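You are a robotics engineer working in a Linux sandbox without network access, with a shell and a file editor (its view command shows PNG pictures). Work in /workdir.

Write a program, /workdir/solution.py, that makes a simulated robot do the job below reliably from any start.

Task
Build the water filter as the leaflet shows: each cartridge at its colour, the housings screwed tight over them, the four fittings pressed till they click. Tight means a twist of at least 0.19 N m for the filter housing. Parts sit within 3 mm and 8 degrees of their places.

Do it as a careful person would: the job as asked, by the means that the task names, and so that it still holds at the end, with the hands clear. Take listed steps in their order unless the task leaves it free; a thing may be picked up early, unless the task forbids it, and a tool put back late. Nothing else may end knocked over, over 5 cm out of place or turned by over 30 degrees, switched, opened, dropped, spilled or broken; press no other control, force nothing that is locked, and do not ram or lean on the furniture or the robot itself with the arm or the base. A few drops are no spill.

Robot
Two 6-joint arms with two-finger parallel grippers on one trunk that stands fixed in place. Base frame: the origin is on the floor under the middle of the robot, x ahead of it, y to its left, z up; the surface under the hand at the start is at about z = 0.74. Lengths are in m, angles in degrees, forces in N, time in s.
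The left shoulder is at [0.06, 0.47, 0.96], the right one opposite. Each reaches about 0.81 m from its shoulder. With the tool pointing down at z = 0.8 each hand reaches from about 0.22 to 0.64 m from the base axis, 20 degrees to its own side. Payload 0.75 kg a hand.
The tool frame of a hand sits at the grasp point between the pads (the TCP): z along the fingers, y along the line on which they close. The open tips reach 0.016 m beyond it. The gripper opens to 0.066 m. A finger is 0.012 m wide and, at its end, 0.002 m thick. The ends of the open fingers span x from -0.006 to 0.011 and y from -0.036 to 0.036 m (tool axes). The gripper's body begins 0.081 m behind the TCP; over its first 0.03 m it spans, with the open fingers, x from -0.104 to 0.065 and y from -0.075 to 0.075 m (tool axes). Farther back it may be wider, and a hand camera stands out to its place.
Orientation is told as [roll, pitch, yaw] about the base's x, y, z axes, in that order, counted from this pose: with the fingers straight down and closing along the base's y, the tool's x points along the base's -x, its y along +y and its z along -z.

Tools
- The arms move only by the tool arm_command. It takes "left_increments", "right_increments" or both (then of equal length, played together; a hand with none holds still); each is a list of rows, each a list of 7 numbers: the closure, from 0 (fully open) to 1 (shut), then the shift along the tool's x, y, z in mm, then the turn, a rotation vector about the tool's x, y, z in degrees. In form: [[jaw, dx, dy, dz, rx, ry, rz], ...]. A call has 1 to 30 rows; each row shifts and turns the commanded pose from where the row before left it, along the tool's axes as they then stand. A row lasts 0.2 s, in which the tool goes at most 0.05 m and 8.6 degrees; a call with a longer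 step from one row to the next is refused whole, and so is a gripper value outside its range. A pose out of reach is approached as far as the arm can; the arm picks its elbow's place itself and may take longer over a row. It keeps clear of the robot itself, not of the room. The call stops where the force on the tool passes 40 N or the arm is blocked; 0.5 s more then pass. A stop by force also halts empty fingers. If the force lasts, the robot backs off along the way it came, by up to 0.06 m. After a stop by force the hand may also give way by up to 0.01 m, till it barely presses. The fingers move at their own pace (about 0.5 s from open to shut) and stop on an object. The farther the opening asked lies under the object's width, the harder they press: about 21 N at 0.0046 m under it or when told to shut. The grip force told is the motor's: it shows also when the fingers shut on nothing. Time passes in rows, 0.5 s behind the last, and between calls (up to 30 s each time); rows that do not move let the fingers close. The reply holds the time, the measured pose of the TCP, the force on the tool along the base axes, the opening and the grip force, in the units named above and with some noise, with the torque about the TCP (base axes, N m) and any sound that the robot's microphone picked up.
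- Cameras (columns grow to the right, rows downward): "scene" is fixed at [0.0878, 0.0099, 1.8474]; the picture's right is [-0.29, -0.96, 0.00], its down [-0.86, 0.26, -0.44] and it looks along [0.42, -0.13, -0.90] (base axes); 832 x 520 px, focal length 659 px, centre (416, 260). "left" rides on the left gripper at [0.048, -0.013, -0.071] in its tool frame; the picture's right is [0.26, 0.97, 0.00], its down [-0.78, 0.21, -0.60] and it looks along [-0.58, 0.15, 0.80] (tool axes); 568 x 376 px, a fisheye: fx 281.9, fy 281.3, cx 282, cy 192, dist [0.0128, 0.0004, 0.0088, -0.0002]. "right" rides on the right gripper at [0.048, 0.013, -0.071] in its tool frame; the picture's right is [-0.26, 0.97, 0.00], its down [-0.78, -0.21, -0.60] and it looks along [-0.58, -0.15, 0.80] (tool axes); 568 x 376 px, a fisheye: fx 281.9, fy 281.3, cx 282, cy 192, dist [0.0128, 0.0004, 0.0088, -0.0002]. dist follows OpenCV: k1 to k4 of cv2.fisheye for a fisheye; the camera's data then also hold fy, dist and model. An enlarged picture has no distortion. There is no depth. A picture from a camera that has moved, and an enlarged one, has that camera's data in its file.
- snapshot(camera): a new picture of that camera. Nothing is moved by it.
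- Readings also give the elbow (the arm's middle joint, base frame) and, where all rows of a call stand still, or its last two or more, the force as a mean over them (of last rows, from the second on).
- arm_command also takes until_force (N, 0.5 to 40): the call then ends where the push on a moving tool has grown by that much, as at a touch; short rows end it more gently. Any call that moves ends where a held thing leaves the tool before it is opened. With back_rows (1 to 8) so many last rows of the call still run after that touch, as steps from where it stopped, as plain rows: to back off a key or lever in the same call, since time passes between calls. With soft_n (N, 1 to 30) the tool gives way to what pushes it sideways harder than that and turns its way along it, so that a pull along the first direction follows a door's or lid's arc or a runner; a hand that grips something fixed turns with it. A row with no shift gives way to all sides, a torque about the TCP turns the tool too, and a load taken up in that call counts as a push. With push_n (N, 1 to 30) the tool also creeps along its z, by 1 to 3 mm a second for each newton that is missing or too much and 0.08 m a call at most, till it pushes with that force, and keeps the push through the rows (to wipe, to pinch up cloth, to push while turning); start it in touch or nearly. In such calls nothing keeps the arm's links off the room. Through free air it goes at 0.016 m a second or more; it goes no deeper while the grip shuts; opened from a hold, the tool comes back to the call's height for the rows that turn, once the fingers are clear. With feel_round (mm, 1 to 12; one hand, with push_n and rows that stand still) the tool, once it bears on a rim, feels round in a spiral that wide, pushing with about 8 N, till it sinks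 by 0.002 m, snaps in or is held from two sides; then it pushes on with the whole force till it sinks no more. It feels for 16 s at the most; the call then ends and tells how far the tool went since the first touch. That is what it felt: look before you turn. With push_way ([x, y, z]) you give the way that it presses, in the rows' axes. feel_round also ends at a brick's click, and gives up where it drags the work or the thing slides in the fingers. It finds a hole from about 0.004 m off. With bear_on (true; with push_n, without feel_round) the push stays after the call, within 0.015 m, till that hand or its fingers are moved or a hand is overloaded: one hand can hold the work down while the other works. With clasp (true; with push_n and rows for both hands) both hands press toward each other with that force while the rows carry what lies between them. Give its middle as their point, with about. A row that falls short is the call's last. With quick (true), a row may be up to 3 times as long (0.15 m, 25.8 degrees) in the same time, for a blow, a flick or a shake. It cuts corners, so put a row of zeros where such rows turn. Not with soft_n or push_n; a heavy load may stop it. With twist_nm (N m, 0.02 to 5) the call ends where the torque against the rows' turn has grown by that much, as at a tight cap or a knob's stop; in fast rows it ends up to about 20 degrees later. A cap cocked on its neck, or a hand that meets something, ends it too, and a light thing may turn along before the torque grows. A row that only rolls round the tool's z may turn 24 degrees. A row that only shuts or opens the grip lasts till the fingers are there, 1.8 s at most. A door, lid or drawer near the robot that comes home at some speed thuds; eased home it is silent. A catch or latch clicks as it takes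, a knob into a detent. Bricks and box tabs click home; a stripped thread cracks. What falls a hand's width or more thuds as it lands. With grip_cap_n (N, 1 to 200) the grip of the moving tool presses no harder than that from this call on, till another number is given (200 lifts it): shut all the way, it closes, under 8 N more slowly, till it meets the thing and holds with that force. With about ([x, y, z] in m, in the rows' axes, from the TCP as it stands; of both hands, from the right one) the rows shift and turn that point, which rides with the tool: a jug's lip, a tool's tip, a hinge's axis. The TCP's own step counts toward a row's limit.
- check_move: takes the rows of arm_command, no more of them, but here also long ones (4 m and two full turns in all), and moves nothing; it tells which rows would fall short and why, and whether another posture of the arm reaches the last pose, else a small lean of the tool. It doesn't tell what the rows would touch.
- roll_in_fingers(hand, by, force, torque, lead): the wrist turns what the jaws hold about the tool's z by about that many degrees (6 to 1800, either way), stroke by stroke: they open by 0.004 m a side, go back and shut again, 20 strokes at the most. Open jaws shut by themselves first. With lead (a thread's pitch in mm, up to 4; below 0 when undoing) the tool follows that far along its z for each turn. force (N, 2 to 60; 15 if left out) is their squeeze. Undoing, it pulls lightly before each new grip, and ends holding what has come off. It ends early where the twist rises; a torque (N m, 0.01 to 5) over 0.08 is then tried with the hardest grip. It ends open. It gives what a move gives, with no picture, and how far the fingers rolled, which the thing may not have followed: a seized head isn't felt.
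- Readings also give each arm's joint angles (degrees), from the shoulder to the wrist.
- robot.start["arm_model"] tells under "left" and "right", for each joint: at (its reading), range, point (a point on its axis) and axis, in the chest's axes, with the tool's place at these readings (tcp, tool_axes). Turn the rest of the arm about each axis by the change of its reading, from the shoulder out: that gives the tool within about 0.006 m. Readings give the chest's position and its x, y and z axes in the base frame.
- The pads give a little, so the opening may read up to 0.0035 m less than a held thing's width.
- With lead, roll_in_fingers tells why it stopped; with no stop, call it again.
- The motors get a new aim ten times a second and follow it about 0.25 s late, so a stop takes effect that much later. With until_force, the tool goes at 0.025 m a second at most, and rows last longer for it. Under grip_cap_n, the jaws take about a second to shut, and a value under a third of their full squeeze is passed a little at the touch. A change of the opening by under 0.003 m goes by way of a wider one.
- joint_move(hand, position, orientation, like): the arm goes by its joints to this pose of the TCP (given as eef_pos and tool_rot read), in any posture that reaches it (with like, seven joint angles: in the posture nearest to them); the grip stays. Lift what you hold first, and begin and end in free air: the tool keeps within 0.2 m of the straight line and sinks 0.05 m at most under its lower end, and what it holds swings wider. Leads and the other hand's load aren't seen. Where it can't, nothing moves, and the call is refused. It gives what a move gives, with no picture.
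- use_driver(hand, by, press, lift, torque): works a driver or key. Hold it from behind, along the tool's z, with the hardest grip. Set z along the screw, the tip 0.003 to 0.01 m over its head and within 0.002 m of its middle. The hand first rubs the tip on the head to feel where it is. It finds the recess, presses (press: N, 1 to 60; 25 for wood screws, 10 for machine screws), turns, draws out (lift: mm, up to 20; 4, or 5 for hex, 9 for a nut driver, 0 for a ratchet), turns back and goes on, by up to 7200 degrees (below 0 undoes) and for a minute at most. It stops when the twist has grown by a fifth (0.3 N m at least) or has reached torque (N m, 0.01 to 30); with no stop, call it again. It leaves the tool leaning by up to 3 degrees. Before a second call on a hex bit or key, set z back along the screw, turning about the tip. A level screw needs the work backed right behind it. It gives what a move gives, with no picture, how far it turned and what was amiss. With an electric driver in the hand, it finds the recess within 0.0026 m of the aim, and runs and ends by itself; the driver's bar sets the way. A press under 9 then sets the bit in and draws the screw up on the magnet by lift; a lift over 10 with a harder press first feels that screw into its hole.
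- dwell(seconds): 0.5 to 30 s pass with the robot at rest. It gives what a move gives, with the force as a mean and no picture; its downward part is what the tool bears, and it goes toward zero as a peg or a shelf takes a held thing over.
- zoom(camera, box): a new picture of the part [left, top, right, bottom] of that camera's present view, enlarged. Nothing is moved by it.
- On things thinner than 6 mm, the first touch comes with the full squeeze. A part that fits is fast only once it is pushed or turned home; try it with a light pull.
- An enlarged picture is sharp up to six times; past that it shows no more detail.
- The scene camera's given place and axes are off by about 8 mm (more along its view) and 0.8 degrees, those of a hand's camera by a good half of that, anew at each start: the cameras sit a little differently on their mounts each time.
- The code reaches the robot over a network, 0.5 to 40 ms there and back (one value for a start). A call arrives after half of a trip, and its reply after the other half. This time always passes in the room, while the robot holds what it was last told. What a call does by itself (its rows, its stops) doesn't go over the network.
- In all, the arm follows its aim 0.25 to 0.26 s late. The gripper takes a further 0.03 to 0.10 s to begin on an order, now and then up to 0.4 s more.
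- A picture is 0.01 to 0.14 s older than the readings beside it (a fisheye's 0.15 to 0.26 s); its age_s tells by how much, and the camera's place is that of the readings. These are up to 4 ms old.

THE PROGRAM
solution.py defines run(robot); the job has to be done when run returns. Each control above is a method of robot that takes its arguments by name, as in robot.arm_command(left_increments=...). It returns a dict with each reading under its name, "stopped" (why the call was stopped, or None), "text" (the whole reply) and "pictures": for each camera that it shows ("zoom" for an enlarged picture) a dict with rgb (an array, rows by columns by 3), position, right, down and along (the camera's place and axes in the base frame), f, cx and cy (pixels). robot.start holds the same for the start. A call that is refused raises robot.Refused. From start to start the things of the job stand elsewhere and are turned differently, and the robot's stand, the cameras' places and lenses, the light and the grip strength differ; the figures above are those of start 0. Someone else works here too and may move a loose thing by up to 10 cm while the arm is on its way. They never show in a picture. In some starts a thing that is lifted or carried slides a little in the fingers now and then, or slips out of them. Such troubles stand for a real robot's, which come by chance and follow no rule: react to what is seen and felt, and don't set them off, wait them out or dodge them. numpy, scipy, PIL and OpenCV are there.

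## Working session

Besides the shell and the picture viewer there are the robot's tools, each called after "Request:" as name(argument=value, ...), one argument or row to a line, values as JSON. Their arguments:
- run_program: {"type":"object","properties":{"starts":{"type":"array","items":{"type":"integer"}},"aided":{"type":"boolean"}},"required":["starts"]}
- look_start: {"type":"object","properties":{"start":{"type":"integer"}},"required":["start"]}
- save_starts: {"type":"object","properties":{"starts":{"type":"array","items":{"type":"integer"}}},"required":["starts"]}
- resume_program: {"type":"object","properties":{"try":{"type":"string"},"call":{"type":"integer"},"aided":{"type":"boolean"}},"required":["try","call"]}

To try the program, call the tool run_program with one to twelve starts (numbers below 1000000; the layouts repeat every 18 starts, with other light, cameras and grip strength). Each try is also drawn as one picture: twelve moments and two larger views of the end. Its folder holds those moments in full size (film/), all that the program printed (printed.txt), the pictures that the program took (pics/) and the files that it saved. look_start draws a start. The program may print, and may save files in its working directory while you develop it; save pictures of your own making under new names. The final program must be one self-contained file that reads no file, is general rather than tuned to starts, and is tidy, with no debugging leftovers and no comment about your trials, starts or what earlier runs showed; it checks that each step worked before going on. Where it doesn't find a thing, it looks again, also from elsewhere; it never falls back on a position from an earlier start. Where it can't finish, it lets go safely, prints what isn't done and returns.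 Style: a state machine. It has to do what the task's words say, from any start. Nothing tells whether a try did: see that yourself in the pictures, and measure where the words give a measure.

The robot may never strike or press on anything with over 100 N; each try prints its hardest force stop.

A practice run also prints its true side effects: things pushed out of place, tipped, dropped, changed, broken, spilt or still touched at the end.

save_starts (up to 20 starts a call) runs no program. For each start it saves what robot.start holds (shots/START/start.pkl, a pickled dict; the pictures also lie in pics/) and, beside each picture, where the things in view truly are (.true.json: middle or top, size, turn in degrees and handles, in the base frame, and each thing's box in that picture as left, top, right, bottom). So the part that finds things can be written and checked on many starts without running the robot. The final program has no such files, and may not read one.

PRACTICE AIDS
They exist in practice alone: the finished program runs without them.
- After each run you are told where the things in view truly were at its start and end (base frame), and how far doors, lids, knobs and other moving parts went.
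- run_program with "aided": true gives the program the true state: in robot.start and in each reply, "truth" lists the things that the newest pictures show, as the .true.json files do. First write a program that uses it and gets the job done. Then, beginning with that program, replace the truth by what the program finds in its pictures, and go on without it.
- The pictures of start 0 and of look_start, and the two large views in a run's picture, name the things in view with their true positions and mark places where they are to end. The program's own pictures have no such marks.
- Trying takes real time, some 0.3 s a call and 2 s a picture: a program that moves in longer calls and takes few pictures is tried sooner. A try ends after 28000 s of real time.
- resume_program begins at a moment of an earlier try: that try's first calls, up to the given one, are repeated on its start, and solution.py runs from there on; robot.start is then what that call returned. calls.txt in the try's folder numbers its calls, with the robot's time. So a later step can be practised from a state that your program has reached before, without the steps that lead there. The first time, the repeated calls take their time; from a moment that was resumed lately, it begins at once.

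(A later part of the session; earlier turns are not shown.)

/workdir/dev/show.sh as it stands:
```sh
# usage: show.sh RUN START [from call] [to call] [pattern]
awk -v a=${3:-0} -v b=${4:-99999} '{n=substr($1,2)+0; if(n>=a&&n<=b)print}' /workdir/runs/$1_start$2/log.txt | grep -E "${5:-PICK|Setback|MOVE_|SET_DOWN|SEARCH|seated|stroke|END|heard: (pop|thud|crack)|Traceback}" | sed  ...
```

```bash
cd /workdir; for n in 14 3 9; do echo "== $n"; sh dev/show.sh 020 $n 0 9999 "stroke|turn |seated|Setback" | sed 's/\[[0-9]* t[0-9]*\] turn//' | awk '/^ /{printf "%s",$0;next}{print "\n"$0}' | sed 's/ False//g' | grep -v '^$' | cut -c1-260 | uniq -f2 -c | head -42; done
```

```text
== 14
      2 [104 t139] Setback: the spout can't be put there as it is held.
      4 [180 t231] Setback: the spout does not go in.
      1 [417 t507] seated sediment cartridge True [-84.5 24.5 10.2] tilt 0.8 yaw 104.8
      1 [441 t545] seated carbon cartridge True [-0.6 23.8 11.5] tilt 0.1 yaw 127.3
      1 [488 t613] seated fine cartridge True [85. 23.8 9.9] tilt 0.2 yaw 0.2
      1 [515 t655] seated housing True [-85.6 23.1 9.9] tilt 0.2 yaw 0.5
      1 [516 t655] stroke ('left', 46, 80)
      1  0+80
      1 [535 t698] Setback: the fingers missed the housing.
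      1 [536 t698] stroke ('left', 46, 70)
      1  80+70 150+70 220+70 True 290+63 True
      1 [603 t800] seated housing True [ 0.8 29.6 -2.1] tilt 1.4 yaw 104.7
      1 [603 t800] Setback: the housing does not sit in its place.
      1 [624 t824] seated housing True [ 0. 25.2 -0.8] tilt 2.7 yaw 135.3
      1 [625 t824] stroke ('right', 38, 95)
      1  0+95 95+95 190+95 285+95 380+95 475+95 570+95 665+95 760+95 855+95 950+95 1045+46 True 1091+15 True
      1 [773 t1060] seated housing True [85.8 22.3 10.2] tilt 0.9 yaw 76.8
      1 [774 t1060] stroke ('right', 30, 135)
      1  0+135 135+135 True 270+119 True
      5 [827 t1137] Setback: the fingers missed the vent stopper.
      2 [871 t1185] Setback: the vent stopper is not where it was.
      1 [895 t1210] Setback: the vent stopper needs another grasp.
      1 [906 t1226] Setback: the fingers missed the vent stopper.
      1 [911 t1229] Setback: the vent stopper is not where it was.
      1 [924 t1244] Setback: the vent stopper needs another grasp.
      3 [936 t1258] Setback: the fingers missed the vent stopper.
== 3
      1 [110 t186] seated sediment cartridge True [-83.4 21.9 10.7] tilt 1.3 yaw 44.6
      1 [134 t216] seated carbon cartridge True [-0.4 24.1 11.9] tilt 0.2 yaw -14.7
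      1 [176 t279] seated fine cartridge True [86.5 24.2 11.4] tilt 0.5 yaw 44.2
      1 [179 t285] Setback: the housing is not where it was.
      1 [212 t330] seated housing True [86.1 23.3 9.9] tilt 0.2 yaw 179.6
      1 [213 t330] stroke ('right', 46, 70)
      1  0+70 70+70 140+70 210+70 280+70 350+70 420+70 490+70 560+70 630+70 700+70 770+70
      1 [298 t498] Setback: the base is not where it was.
      1 [304 t506] stroke ('right', 46, 60)
      1  840+60 900+60 960+60 1020+60 1080+28 True 1108+20 True
      1 [369 t608] Setback: the housing is not where it was.
      1 [419 t668] seated housing True [ 0.7 22.9 8.7] tilt 0.4 yaw 74.8
      1 [420 t668] stroke ('right', 38, 80)
      1  0+80 80+80 160+80 240+80 320+80 400+80 480+80 560+80 640+80 720+80 800+80 880+80 960+80 1040+39 True 1079+23 True
      1 [587 t941] seated housing True [-84.7 23.4 8.2] tilt 0.3 yaw -165.5
      1 [588 t941] stroke ('left', 38, 130)
      1  0+130 130+130 260+130 390+130 520+130 650+130 780+130 910+130 1040+49 True 1089+10 True
     11 [671 t1123] Setback: the vent stopper is not where it was.
      3 [807 t1343] Setback: no way to take the vent stopper.
== 9
      2 [87 t150] Setback: the fingers missed the spigot.
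      1 [184 t290] seated fine cartridge True [85.6 24.3 10.5] tilt 0.1 yaw 165.0
      1 [213 t339] seated sediment cartridge True [-86.1 24.5 10.3] tilt 0.3 yaw 89.9
      1 [216 t344] Setback: the carbon cartridge needs another grasp.
      1 [243 t374] seated carbon cartridge True [-0.9 22.9 10.4] tilt 0.5 yaw -120.2
      1 [277 t412] seated housing True [-85.7 23.8 7.9] tilt 0.4 yaw -150.1
      1 [278 t412] stroke ('right', 38, 115)
      1  0+115 115+115 230+115 345+115 460+115 575+115 690+115 805+115 920+115 1035+67 True 1102+5 True
      1 [391 t618] seated housing True [ 1.1 24.7 9. ] tilt 0.1 yaw -149.8
      1 [392 t618] stroke ('right', 30, 150)
      1  0+150 150+150 300+150 450+150 600+150 750+150 900+150 1050+39 True 1089+5 True
      1 [491 t793] seated housing True [86.5 25.1 9.4] tilt 0.2 yaw -119.8
      1 [492 t793] stroke ('right', 0, 320)
      1  0+320 320+320 640+320 960+122 True 1082+5 True
     14 [546 t870] Setback: no way to take the vent stopper.
```

```bash
cd /workdir; wc -l src/*.py dev/*.py; ls runs | tail -20
```

```text
   134 src/a_geometry.py
   131 src/b_shape.py
   253 src/c_vision.py
   114 src/d_parts.py
    94 src/e_belief.py
   258 src/f_arm.py
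   358 src/g_world.py
   421 src/h_plan.py
   139 src/h_slide.py
   330 src/i_skills.py
   275 src/j_job.py
    20 dev/colours.py
  2507 dev/core.py
    25 dev/crops.py
    31 dev/data.py
   103 dev/dbg.py
    28 dev/diag.py
    67 dev/exp1.py
    41 dev/fake.py
    24 dev/fit_base.py
    19 dev/fit_board.py
    26 dev/fit_cal.py
    55 dev/fit_finger.py
    25 dev/fit_fric.py
    22 dev/fit_k.py
    56 dev/fit_kin.py
    32 dev/fit_kin2.py
    53 dev/fit_parts.py
    72 dev/kin.py
    94 dev/lab.py
    47 dev/plan.py
    37 dev/shapefit.py
     5 dev/t1.py
    14 dev/t2.py
    18 dev/t3.py
    16 dev/t4.py
    11 dev/t5.py
     7 dev/t6.py
     7 dev/t7.py
    10 dev/top.py
  5979 total
015_start0
016_start10
016_start15
017_start10
017_start15
018_start14
018_start21
018_start8
019_start14
019_start3
019_start7
019_start9
020_start1
020_start10
020_start11
020_start14
020_start16
020_start2
020_start3
020_start9
```

```bash
cd /workdir; cat src/a_geometry.py src/b_shape.py src/c_vision.py
```

```text
"""Builds the water filter with two arms, as a state machine over what the cameras show.

Every part has a shape model.  The scene camera finds the parts, the hand cameras measure each
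part against the fingers or against the filter base, and a planner picks grasps that are in reach
and clear of everything else.  Lengths are in metres, angles in radians, poses are 4 x 4 matrices.
"""
import os
import re

os.environ.setdefault("OPENBLAS_NUM_THREADS", "1")

from dataclasses import dataclass

import cv2
import numpy as np
from scipy.sparse.csgraph import dijkstra
from scipy.spatial import ConvexHull
from scipy.spatial.transform import Rotation

cv2.setNumThreads(1)

DEG = np.pi / 180
MM = 1e-3
UP = np.array([0.0, 0.0, 1.0])


# ---------------------------------------------------------------------------------- geometry

def rot_x(a):
    c, s = np.cos(a), np.sin(a)
    return np.array([[1, 0, 0], [0, c, -s], [0, s, c]])


def rot_y(a):
    c, s = np.cos(a), np.sin(a)
    return np.array([[c, 0, s], [0, 1, 0], [-s, 0, c]])


def rot_z(a):
    c, s = np.cos(a), np.sin(a)
    return np.array([[c, -s, 0], [s, c, 0], [0, 0, 1]])


def rot(vector):
    return Rotation.from_rotvec(vector).as_matrix()


def rotvec(matrix):
    return Rotation.from_matrix(matrix).as_rotvec()


def frame(rotation=None, origin=(0, 0, 0)):
    pose = np.eye(4)
    if rotation is not None:
        pose[:3, :3] = rotation
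    pose[:3, 3] = origin
    return pose


def shift(vector):
    return frame(None, vector)


def inverse(pose):
    return frame(pose[:3, :3].T, -pose[:3, :3].T @ pose[:3, 3])


def apply(pose, points):
    return np.asarray(points) @ pose[:3, :3].T + pose[:3, 3]


def norm(vectors):
    return np.sqrt(np.einsum("...k,...k", vectors, vectors))


def unit(vectors):
    return vectors / np.maximum(norm(vectors), 1e-12)[..., None]


def cross(a, b):
    return np.array([a[1] * b[2] - a[2] * b[1], a[2] * b[0] - a[0] * b[2], a[0] * b[1] - a[1] * b[0]])


def circle(axis, count):
    """Directions all round the axis, and the tangents there."""
    angles = np.arange(count)[:, None] * 2 * np.pi / count
    first = unit(cross(axis, (0.3, 0.8, 0.5)))
    second = cross(axis, first)
    return np.cos(angles) * first + np.sin(angles) * second, np.cos(angles) * second - np.sin(angles) * first


def angle_between(a, b):
    return np.arccos(np.clip(unit(a) @ unit(b), -1, 1))


def wrap(angle):
    return (angle + np.pi) % (2 * np.pi) - np.pi


def heading(vector):
    return np.arctan2(vector[1], vector[0])


def turn_onto(a, b):
    """The least rotation that takes direction a to direction b."""
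    return rot(unit(cross(a, b)) * angle_between(a, b))


def moved(pose, twist, pivot):
    """The pose, turned by twist[3:] about the pivot and shifted by twist[:3]."""
    turn = rot(twist[3:])
    return frame(turn, pivot + twist[:3] - turn @ pivot) @ pose


def twist_between(a, b, pivot):
    """The twist about the pivot that takes pose a to pose b."""
    change = b @ inverse(a)
    return np.concatenate([apply(change, pivot) - pivot, rotvec(change[:3, :3])])


def twist_map(origin, point, axes):
    """Turns a twist about the origin, given in these axes, into a twist about the point."""
    return np.block([[axes, np.cross(axes.T, point - origin).T], [np.zeros((3, 3)), axes]])


def blend(a, b, share):
    turn = rotvec(a[:3, :3].T @ b[:3, :3])
    return frame(a[:3, :3] @ rot(turn * share), a[:3, 3] + (b[:3, 3] - a[:3, 3]) * share)


def gap_between(a, b):
    """Distance and angle from one pose to another."""
    cosine = (np.sum(a[:3, :3] * b[:3, :3]) - 1) / 2
    return norm(a[:3, 3] - b[:3, 3]), np.arccos(np.clip(cosine, -1, 1))


# ------------------------------------------------------------------------------ shape models

class Shape:
    """A body of cones and convex hulls, with the edges by which a picture shows it.

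    Sizes are given in millimetres.  An edge's tone is +1 where the body is brighter than what
    lies beside it, -1 where it is darker and 0 where that is not known.
    """

    def __init__(self):
        self.cones, self.opaque, self.hulls, self.rings, self.lines = [], [], [], [], []
        self.points = np.zeros((0, 3))      # spread over the surface

    def lathe(self, profile, origin=(0, 0, 0), axis=UP, tone=0, creases=(), shown=True, clear=False):
        """Adds a body of revolution; profile lists (height, radius) from its foot upward."""
        origin, axis = np.array(origin) * MM, unit(np.array(axis, float))
        profile = np.array([(profile[0][0], 0), *profile, (profile[-1][0], 0)]) * MM
        normals = unit(np.diff(profile, axis=0)[:, ::-1] * [-1, 1])
        for (h0, r0), (h1, r1) in zip(profile, profile[1:]):
            if h1 > h0:
                self.cones.append((origin + axis * h0, axis, h1 - h0, r0, r1, tone if shown else None))
                self.opaque += [] if clear else self.cones[-1:]
                for share in np.linspace(0, 1, int((h1 - h0) / 0.02) + 2):
                    rim = circle(axis, 12 if r0 > 0.008 else 6)[0] * (r0 + (r1 - r0) * share)
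                    self.points = np.vstack([self.points, origin + axis * (h0 + (h1 - h0) * share) + rim])
        for i, (height, radius) in enumerate(profile[1:-1]):
            below, above = normals[i], normals[i + 1]
            convex = below[0] * above[1] - below[1] * above[0] < 0
            if shown and (convex or i in creases):
                self.rings.append((origin + axis * height, axis, radius, tone, (below, above), i in creases))
        return self

    def ring(self, centre, radius, tone=0, axis=UP):
        self.rings.append((np.array(centre) * MM, np.array(axis, float), radius * MM, tone, None, True))
        return self

    def line(self, corners, tone=0):
        """Adds a chain of edges, with the body on their left as seen from outside."""
        corners = np.array(corners) * MM
        self.lines += [(a, b, tone) for a, b in zip(corners, corners[1:])]
        return self

    def hull(self, corners):
        planes = ConvexHull(np.array(corners) * MM).equations
        self.hulls.append(np.unique(planes.round(7), axis=0))
        self.points = np.vstack([self.points, np.array(corners) * MM])
        return self

    def box(self, low, high, tone=None):
        (x0, y0, z0), (x1, y1, z1) = low, high
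        self.hull([(x, y, z) for x in (x0, x1) for y in (y0, y1) for z in (z0, z1)])
        if tone is not None:
            self.line([(x0, y0, z1), (x1, y0, z1), (x1, y1, z1), (x0, y1, z1), (x0, y0, z1)], tone)
        return self

    def edges(self, eye, spacing):
        """Points, tangents and tones of the edges that an eye at this place sees."""
        parts = []
        lines = list(self.lines)
        for foot, axis, length, r0, r1, tone in self.cones:
            to_eye = eye - foot
            across = to_eye - axis * (to_eye @ axis)
            cosine = (r0 + (r1 - r0) / length * (to_eye @ axis)) / max(norm(across), 1e-9)
            if tone is not None and abs(cosine) < 1:
                across = unit(across)
                for side in (1, -1):
                    out = across * cosine + cross(axis, across) * side * np.sqrt(1 - cosine ** 2)
                    ends = (foot + out * r0, foot + axis * length + out * r1)
                    lines.append((*ends[::side], tone))
        for a, b, tone in lines:
            count = int(norm(b - a) / spacing + 0.5)
            shares = (np.arange(count)[:, None] + 0.5) / max(count, 1)
            parts.append((a + (b - a) * shares, np.tile(unit(b - a), (count, 1)), np.full(count, tone)))
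        for centre, axis, radius, tone, faces, crease in self.rings:
            count = max(8, int(2 * np.pi * radius / spacing))
            out, tangents = circle(axis, count)
            points = centre + out * radius
            tones, keep = np.full(count, tone), np.ones(count, bool)
            if faces is not None:
                below, above = (np.sum((n[0] * axis + n[1] * out) * (eye - points), 1) > 0 for n in faces)
                tangents[below & ~above] *= -1
                tones[below & above] = 0
                keep = (below != above) | (below & above & crease)
            parts.append((points[keep], tangents[keep], tones[keep]))
        points, tangents, tones = (np.concatenate(column) for column in zip(*parts))
        seen = ~self.hides(eye, points + unit(eye - points) * 0.3 * MM, -0.1 * MM)
        return points[seen], tangents[seen], tones[seen]

    def hides(self, eye, points, grow):
        """Which of the points the body, grown by this much, hides from the eye."""
        rays = points - eye
        hidden = np.zeros(len(points), bool)
        for foot, axis, length, r0, r1, _ in self.opaque:
            start, slope = eye - foot, (r1 - r0) / length
            h0, climb = start @ axis, rays @ axis
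            climb = np.where(np.abs(climb) < 1e-9, 1e-9, climb)
            pad = max(grow, 0)
            ends = (-pad - h0) / climb, (length + pad - h0) / climb
            near, far = np.maximum(np.minimum(*ends), 0), np.minimum(np.maximum(*ends), 1)
            radius = r0 + grow + slope * h0
            a = np.sum(rays * rays, 1) - climb ** 2 * (1 + slope ** 2)
            b = rays @ start - climb * (h0 + slope * radius)
            c = start @ start - h0 ** 2 - radius ** 2
            vertex = np.clip(-b / np.where(np.abs(a) < 1e-12, 1e-12, a), near, far)
            least = np.minimum.reduce([(a * t + 2 * b) * t + c for t in (near, far, vertex)])
            hidden |= (near < far) & (least < 0)
        for planes in self.hulls:
            rate = rays @ planes[:, :3].T
            rate = np.where(np.abs(rate) < 1e-12, 1e-12, rate)
            entry = (grow - planes[:, 3] - planes[:, :3] @ eye) / rate
            near = np.where(rate < 0, entry, 0).max(1, initial=0)
            far = np.where(rate > 0, entry, 1).min(1, initial=1)
            hidden |= near < far
        return hidden

    def distance(self, points):
        """About how far each point is from the body; negative inside."""
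        least = np.full(points.shape[:-1], np.inf)
        for foot, axis, length, r0, r1, _ in self.cones:
            offset = points - foot
            height = offset @ axis
            radial = np.sqrt(np.maximum(np.sum(offset * offset, -1) - height ** 2, 0))
            side = radial - r0 - (r1 - r0) * np.clip(height / length, 0, 1)
            end = np.maximum(-height, height - length)
            outside = np.hypot(np.maximum(side, 0), np.maximum(end, 0))
            least = np.minimum(least, outside + np.minimum(np.maximum(side, end), 0))
        for planes in self.hulls:
            least = np.minimum(least, (points @ planes[:, :3].T + planes[:, 3]).max(-1))
        return least


# ------------------------------------------------------------------------------------ vision

class View:
    """A picture without distortion, and the camera that took it."""

    def __init__(self, picture, camera):
        self.rgb, self.camera = picture["rgb"], camera
        self.focal, self.centre = picture["f"], np.array([picture["cx"], picture["cy"]])
        self.size = np.array(self.rgb.shape[1::-1])
        self.smooth = cv2.GaussianBlur(self.rgb.astype(np.float32), (0, 0), 0.7) + 25
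        self.blank = cv2.dilate(cv2.erode(np.uint8(self.rgb.max(2) == 0), np.ones((3, 3))), np.ones((13, 13))) > 0
        self.fields, self.sweeps = {}, {}
        self.pose = camera.pose

    @property
    def eye(self):
        return self.pose[:3, 3]

    def project(self, points):
        local = (points - self.eye) @ self.pose[:3, :3]
        return local[..., :2] / np.maximum(local[..., 2:], 1e-3) * self.focal + self.centre

    def rays(self, pixels):
        flat = (np.asarray(pixels) - self.centre) / self.focal
        return np.concatenate([flat, np.ones_like(flat[..., :1])], -1) @ self.pose[:3, :3].T

    def on_level(self, pixels, height):
        rays = self.rays(pixels)
        return self.eye + rays * ((height - self.eye[2]) / rays[..., 2])[..., None]

    def contains(self, pixels, border=3):
        x, y = np.moveaxis(np.clip(pixels, 0, self.size - 1).astype(int), -1, 0)
        return np.all((pixels >= border) & (pixels < self.size - border), -1) & ~self.blank[y, x]

    def pixel_size(self, point):
        return max((point - self.eye) @ self.pose[:3, 2], 0.03) / self.focal

    def sample(self, image, pixels):
        pixels = pixels.astype(np.float32)
        return cv2.remap(image, pixels[..., 0], pixels[..., 1], cv2.INTER_LINEAR, borderMode=cv2.BORDER_REPLICATE)

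    def colours(self, pixels):
        """Brightness, redness and blueness at the pixels, as logarithms against the camera's white."""
        x, y = np.moveaxis(np.clip(pixels, 0, self.size - 1).astype(int), -1, 0)
        red, green, blue = np.moveaxis(np.log((self.smooth[y, x] - 25) / self.camera.white + 0.05), -1, 0)
        return np.stack([(red + green + blue) / 3, red - green, blue - green], -1)

    def edge_field(self, blur):
        """Thin edges as doubled-angle vectors, spread so that a line scores 1 on itself."""
        if None not in self.fields:
            gx, gy = (cv2.Sobel(self.smooth, cv2.CV_32F, *order, scale=1 / 8) for order in ((1, 0), (0, 1)))
            cos2, sin2 = np.mean(gx * gx - gy * gy, 2), np.mean(2 * gx * gy, 2)
            contrast = np.sqrt(np.mean((gx * gx + gy * gy) / self.smooth ** 2, 2))
            power = np.hypot(cos2, sin2) + 1e-12
            angle = np.arctan2(sin2, cos2) / 2
            x, y = np.meshgrid(*(np.arange(n, dtype=np.float32) for n in self.size))
            ahead, behind = (cv2.remap(power, x + k * np.cos(angle), y + k * np.sin(angle), cv2.INTER_LINEAR) for k in (1, -1))
            weight = np.clip((contrast - 0.008) / 0.022, 0, 1) * (power >= ahead) * (power >= behind)
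            self.fields[None] = np.dstack([cos2, sin2]) * (weight / power)[..., None]
        if blur not in self.fields:
            field = cv2.GaussianBlur(self.fields[None], (0, 0), blur) * np.float32(2.5 * blur)
            self.fields[blur] = field / np.maximum(norm(field), 1)[..., None]
        return self.fields[blur]

    def is_busy(self, points, radius):
        """Whether the picture has edges within this distance of each point."""
        self.edge_field(1.5)
        width = 2 * int(radius / self.pixel_size(np.median(points, axis=0))) + 5
        amount = cv2.blur(norm(self.fields[None]), (width, width)) * width
        x, y = self.project(points).astype(int).T
        return amount[y, x] > 0.9


def camera_pose(picture):
    axes = np.column_stack([picture["right"], picture["down"], picture["along"]])
    return frame(Rotation.from_matrix(axes).as_matrix(), picture["position"])


@dataclass
class Match:
    pose: np.ndarray
    support: float      # share of the visible edge points that lie on an edge of the picture
    count: int          # visible edge points
    strain: float       # how far the pose lies from the guess, in standard deviations
    information: np.ndarray

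    @property
    def merit(self):
        return self.support - 0.003 * self.strain ** 2


def spread(across, height=None, tilt=0.0, yaw=None):
    """Columns that span the uncertainty of a pose, as twists."""
    return np.diag([across, across, across if height is None else height, tilt, tilt, tilt if yaw is None else yaw])


class Fitter:
    """Fits the pose of a rigid group of shapes to the edges of one picture."""

    def __init__(self, view, members, pivot, hiders=(), roughness=0.15 * MM):
        self.view, self.members, self.pivot = view, members, np.asarray(pivot)
        self.hiders, self.roughness = hiders, roughness

    def outline(self, pose, step=5.0, border=3):
        """The edges that the camera sees; with no border, also those outside the picture."""
        view = self.view
        spacing = step * view.pixel_size(apply(pose, self.pivot))
        placed = [(shape, pose @ at) for shape, at in self.members]
        parts = []
        for i, (shape, at) in enumerate(placed):
            points, tangents, tones = shape.edges(apply(inverse(at), view.eye), spacing)
            points, tangents = apply(at, points), tangents @ at[:3, :3].T
            keep = (points - view.eye) @ view.pose[:3, 2] > 0.015
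            if border is not None:
                keep &= view.contains(view.project(points), border)
            for other, where, grow in [(*m, 0.5 * MM) for m in placed[:i] + placed[i + 1:]] + list(self.hiders):
                back = inverse(where)
                keep[keep] = ~other.hides(apply(back, view.eye), apply(back, points[keep]), grow)
            parts.append((points[keep], tangents[keep], tones[keep]))
        return [np.concatenate(column) for column in zip(*parts)]

    def directions(self, points, tangents):
        pixels = self.view.project(points)
        return pixels, unit(self.view.project(points + tangents * 1e-4) - pixels)

    def scores(self, points, tangents, twists, pivot, blur):
        """How well the outline lies on edges of the picture after each of these twists."""
        view = self.view
        turns, to_camera = rot(twists[:, 3:]), view.pose[:3, :3]
        axes = (turns.transpose(0, 2, 1) @ to_camera).astype(np.float32)
        offset = ((pivot + twists[:, :3] - view.eye) @ to_camera).astype(np.float32)
        local = (points - pivot).astype(np.float32) @ axes + offset[:, None]
        flat = local[..., :2] / np.maximum(local[..., 2:], np.float32(0.01))
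        along = tangents.astype(np.float32) @ axes
        dx, dy = (along[..., k] - flat[..., k] * along[..., 2] for k in (0, 1))
        pixels = flat * np.float32(view.focal) + view.centre.astype(np.float32)
        field = cv2.remap(view.edge_field(blur), pixels[..., 0], pixels[..., 1], cv2.INTER_NEAREST)
        return np.mean((field[..., 0] * (dy * dy - dx * dx) - field[..., 1] * 2 * dx * dy) / (dx * dx + dy * dy + 1e-9), 1)

    def slide(self, pose, places, turns, step):
        """The best poses among those with the pivot at these places and turned by these angles."""
        view, pivot, found = self.view, apply(pose, self.pivot), []
        points, tangents, _ = self.outline(pose, 3.0, None)
        chosen = np.linspace(0, len(points) - 1, min(len(points), 72)).astype(int)
        field = view.edge_field(float(np.clip(2 ** np.round(np.log2(0.55 * step / view.pixel_size(pivot))), 1, 16)))
        offsets = (view.project(places) - view.project(pivot)).astype(np.float32)
        for turn in turns:
            pixels, along = self.directions((points[chosen] - pivot) @ rot_z(turn).T + pivot, tangents[chosen] @ rot_z(turn).T)
            weights = np.column_stack([along[:, 1] ** 2 - along[:, 0] ** 2, -2 * along[:, 0] * along[:, 1]]) / len(chosen)
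            values = cv2.remap(field, offsets[:, None] + pixels.astype(np.float32), None, cv2.INTER_NEAREST)
            scores = values.reshape(len(places), -1) @ weights.ravel().astype(np.float32)
            for _ in range(3):
                best = scores.argmax()
                found.append((scores[best], turn, places[best]))
                scores[norm(places - places[best]) < 3 * step] = -1
        found.sort(key=lambda entry: -entry[0])
        return [(score, frame(rot_z(turn), place) @ shift(-pivot) @ pose) for score, turn, place in found[:8]]

    def search(self, guess, doubt, effort, keep):
        """The likeliest poses within the doubt about the guess, by a shrinking random search."""
        points, tangents, _ = self.outline(guess)
        if len(points) < 12:
            return []
        chosen = np.linspace(0, len(points) - 1, min(len(points), 120)).astype(int)
        points, tangents = points[chosen], tangents[chosen]
        pivot = apply(guess, self.pivot)
        random = np.random.default_rng(1)
        steps = random.standard_normal((int(3000 * effort), doubt.shape[1])) * 1.2
        steps[0] = 0
        slopes = (self.slopes(points, self.directions(points, tangents)[1], pivot) @ doubt)
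        values, vectors = np.linalg.eigh(slopes.T @ slopes / len(points))
        pixels = np.sqrt(np.maximum(values, 1e-9))
        blurs = [blur for blur in (12, 6, 3) if blur < pixels.max() * 0.6] + [1.5]
        for blur in blurs:
            for _ in range(2):
                merit = self.scores(points, tangents, steps @ doubt.T, pivot, blur) - 0.004 * np.sum(steps ** 2, 1)
                order = np.argsort(-merit)
                best = self.distinct(steps[order[:400]], vectors * pixels, blur, 24)
                stride = vectors * np.minimum(blur * 0.7 / pixels, 0.7)
                steps = np.vstack([best, np.repeat(best, 36, 0) + random.standard_normal((36 * len(best), len(pixels))) @ stride.T])
        return [moved(guess, doubt @ step, pivot) for step in self.distinct(best, vectors * pixels, 3.0, keep)]

    @staticmethod
    def distinct(steps, metric, apart, count):
        places, kept = steps @ metric, []
        free = np.ones(len(steps), bool)
        while free.any() and len(kept) < count:
            kept.append(np.argmax(free))
            free &= norm(places - places[kept[-1]]) > apart
        return steps[kept]

    def slopes(self, points, along, pivot):
        """Pixels by which each edge point moves across its edge, per unit of twist."""
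        view = self.view
        local = (points - view.eye) @ view.pose[:3, :3]
        across = np.column_stack([-along[:, 1], along[:, 0]])
        rate = np.column_stack([across, -np.sum(across * local[:, :2], 1) / local[:, 2]]) * (view.focal / local[:, 2:])
        rate = rate @ view.pose[:3, :3].T
        return np.hstack([rate, np.cross(points - pivot, rate)])

    def offsets(self, pixels, along, tones, reach):
        """For each edge point, how far across it the picture's edge lies, and how clear it is."""
        across = np.column_stack([-along[:, 1], along[:, 0]])
        steps = np.arange(-reach - 2, reach + 2.1, 0.5)
        grid = pixels[:, None] + across[:, None] * steps[:, None]
        profile = sum(self.view.sample(self.view.smooth, grid + k * along[:, None]) for k in (-1.5, 0, 1.5)) / 3
        rise = (profile[:, 4:] - profile[:, :-4]) / 2
        steep = norm(rise)
        clear = norm(rise / profile[:, 2:-2])[:, 1:-1] / np.sqrt(3)
        fits = (rise[:, 1:-1] @ np.float32([0.25, 0.25, 0.5])) * tones[:, None] <= 0
        left, middle, right = steep[:, :-2], steep[:, 1:-1], steep[:, 2:]
        peak = (middle >= left) & (middle > right) & fits & (clear > 0.01)
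        merit = peak * np.minimum(clear, 0.15) ** 0.7 * np.exp(-(steps[3:-3] / (reach + 0.5)) ** 2)
        best = np.arange(len(pixels)), merit.argmax(1)
        left, middle, right, found = left[best], middle[best], right[best], merit[best] > 0
        offset = steps[3:-3][best[1]] + 0.25 * (left - right) / np.minimum(left - 2 * middle + right, -1e-9)
        return np.where(found, offset, 0), found * np.minimum(clear[best] / 0.035, 1)

    def refine(self, start, guess, doubt, reaches=(5, 3, 2)):
        """Weighs the edges near the outline against the doubt; the outline may swell or shrink a little."""
        pivot = apply(guess, self.pivot)
        step = np.linalg.lstsq(doubt, twist_between(guess, start, pivot), rcond=None)[0]
        pose = moved(guess, doubt @ step, pivot)
        noise = max(0.45, 0.7 * self.roughness / self.view.pixel_size(pivot))
        for reach in reaches:
            points, tangents, tones = self.outline(pose)
            if len(points) < 12:
                return Match(pose, 0.0, len(points), 0.0, np.zeros((6, 6)))
            pixels, along = self.directions(points, tangents)
            reach *= max(1.0, noise / 0.7)
            offset, clear = self.offsets(pixels, along, tones, reach)
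            slopes = np.column_stack([self.slopes(points, along, apply(pose, self.pivot)), np.full(len(points), 1.2 * noise)])
            rates, change = np.hstack([slopes[:, :6] @ doubt, slopes[:, 6:]]), np.zeros(len(step) + 1)
            for width in (2.0, 1.3, 0.9, 0.7):
                miss = (offset - rates @ change) / (width * reach)
                weight = clear * np.maximum(1 - miss ** 2, 0) ** 2 / noise ** 2 * min(1, 16 / len(points))
                normal = rates.T @ (rates * weight[:, None]) + np.eye(len(change))
                change = np.linalg.solve(normal, rates.T @ (weight * offset) - np.append(step, 0))
            step = step + change[:-1]
            pose = moved(guess, doubt @ step, pivot)
        support = np.mean(clear * np.exp(-0.5 * ((offset - rates @ change) / (2 * noise)) ** 2))
        full = slopes.T @ (slopes * weight[:, None])
        information = full[:6, :6] - np.outer(full[6, :6], full[6, :6]) / (full[6, 6] + 1)
        return Match(pose, support, len(points), np.hypot(norm(step), change[-1]), information)

    def fit(self, guess, doubt, effort=1.0, keep=3):
        matches = [self.refine(start, guess, doubt) for start in self.search(guess, doubt, effort, keep)]
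        if not matches:
            return Match(guess, 0.0, 0, 0.0, np.zeros((6, 6)))
        best = max(matches, key=lambda match: match.merit)
        return self.refine(best.pose, guess, doubt, (3, 2))
```

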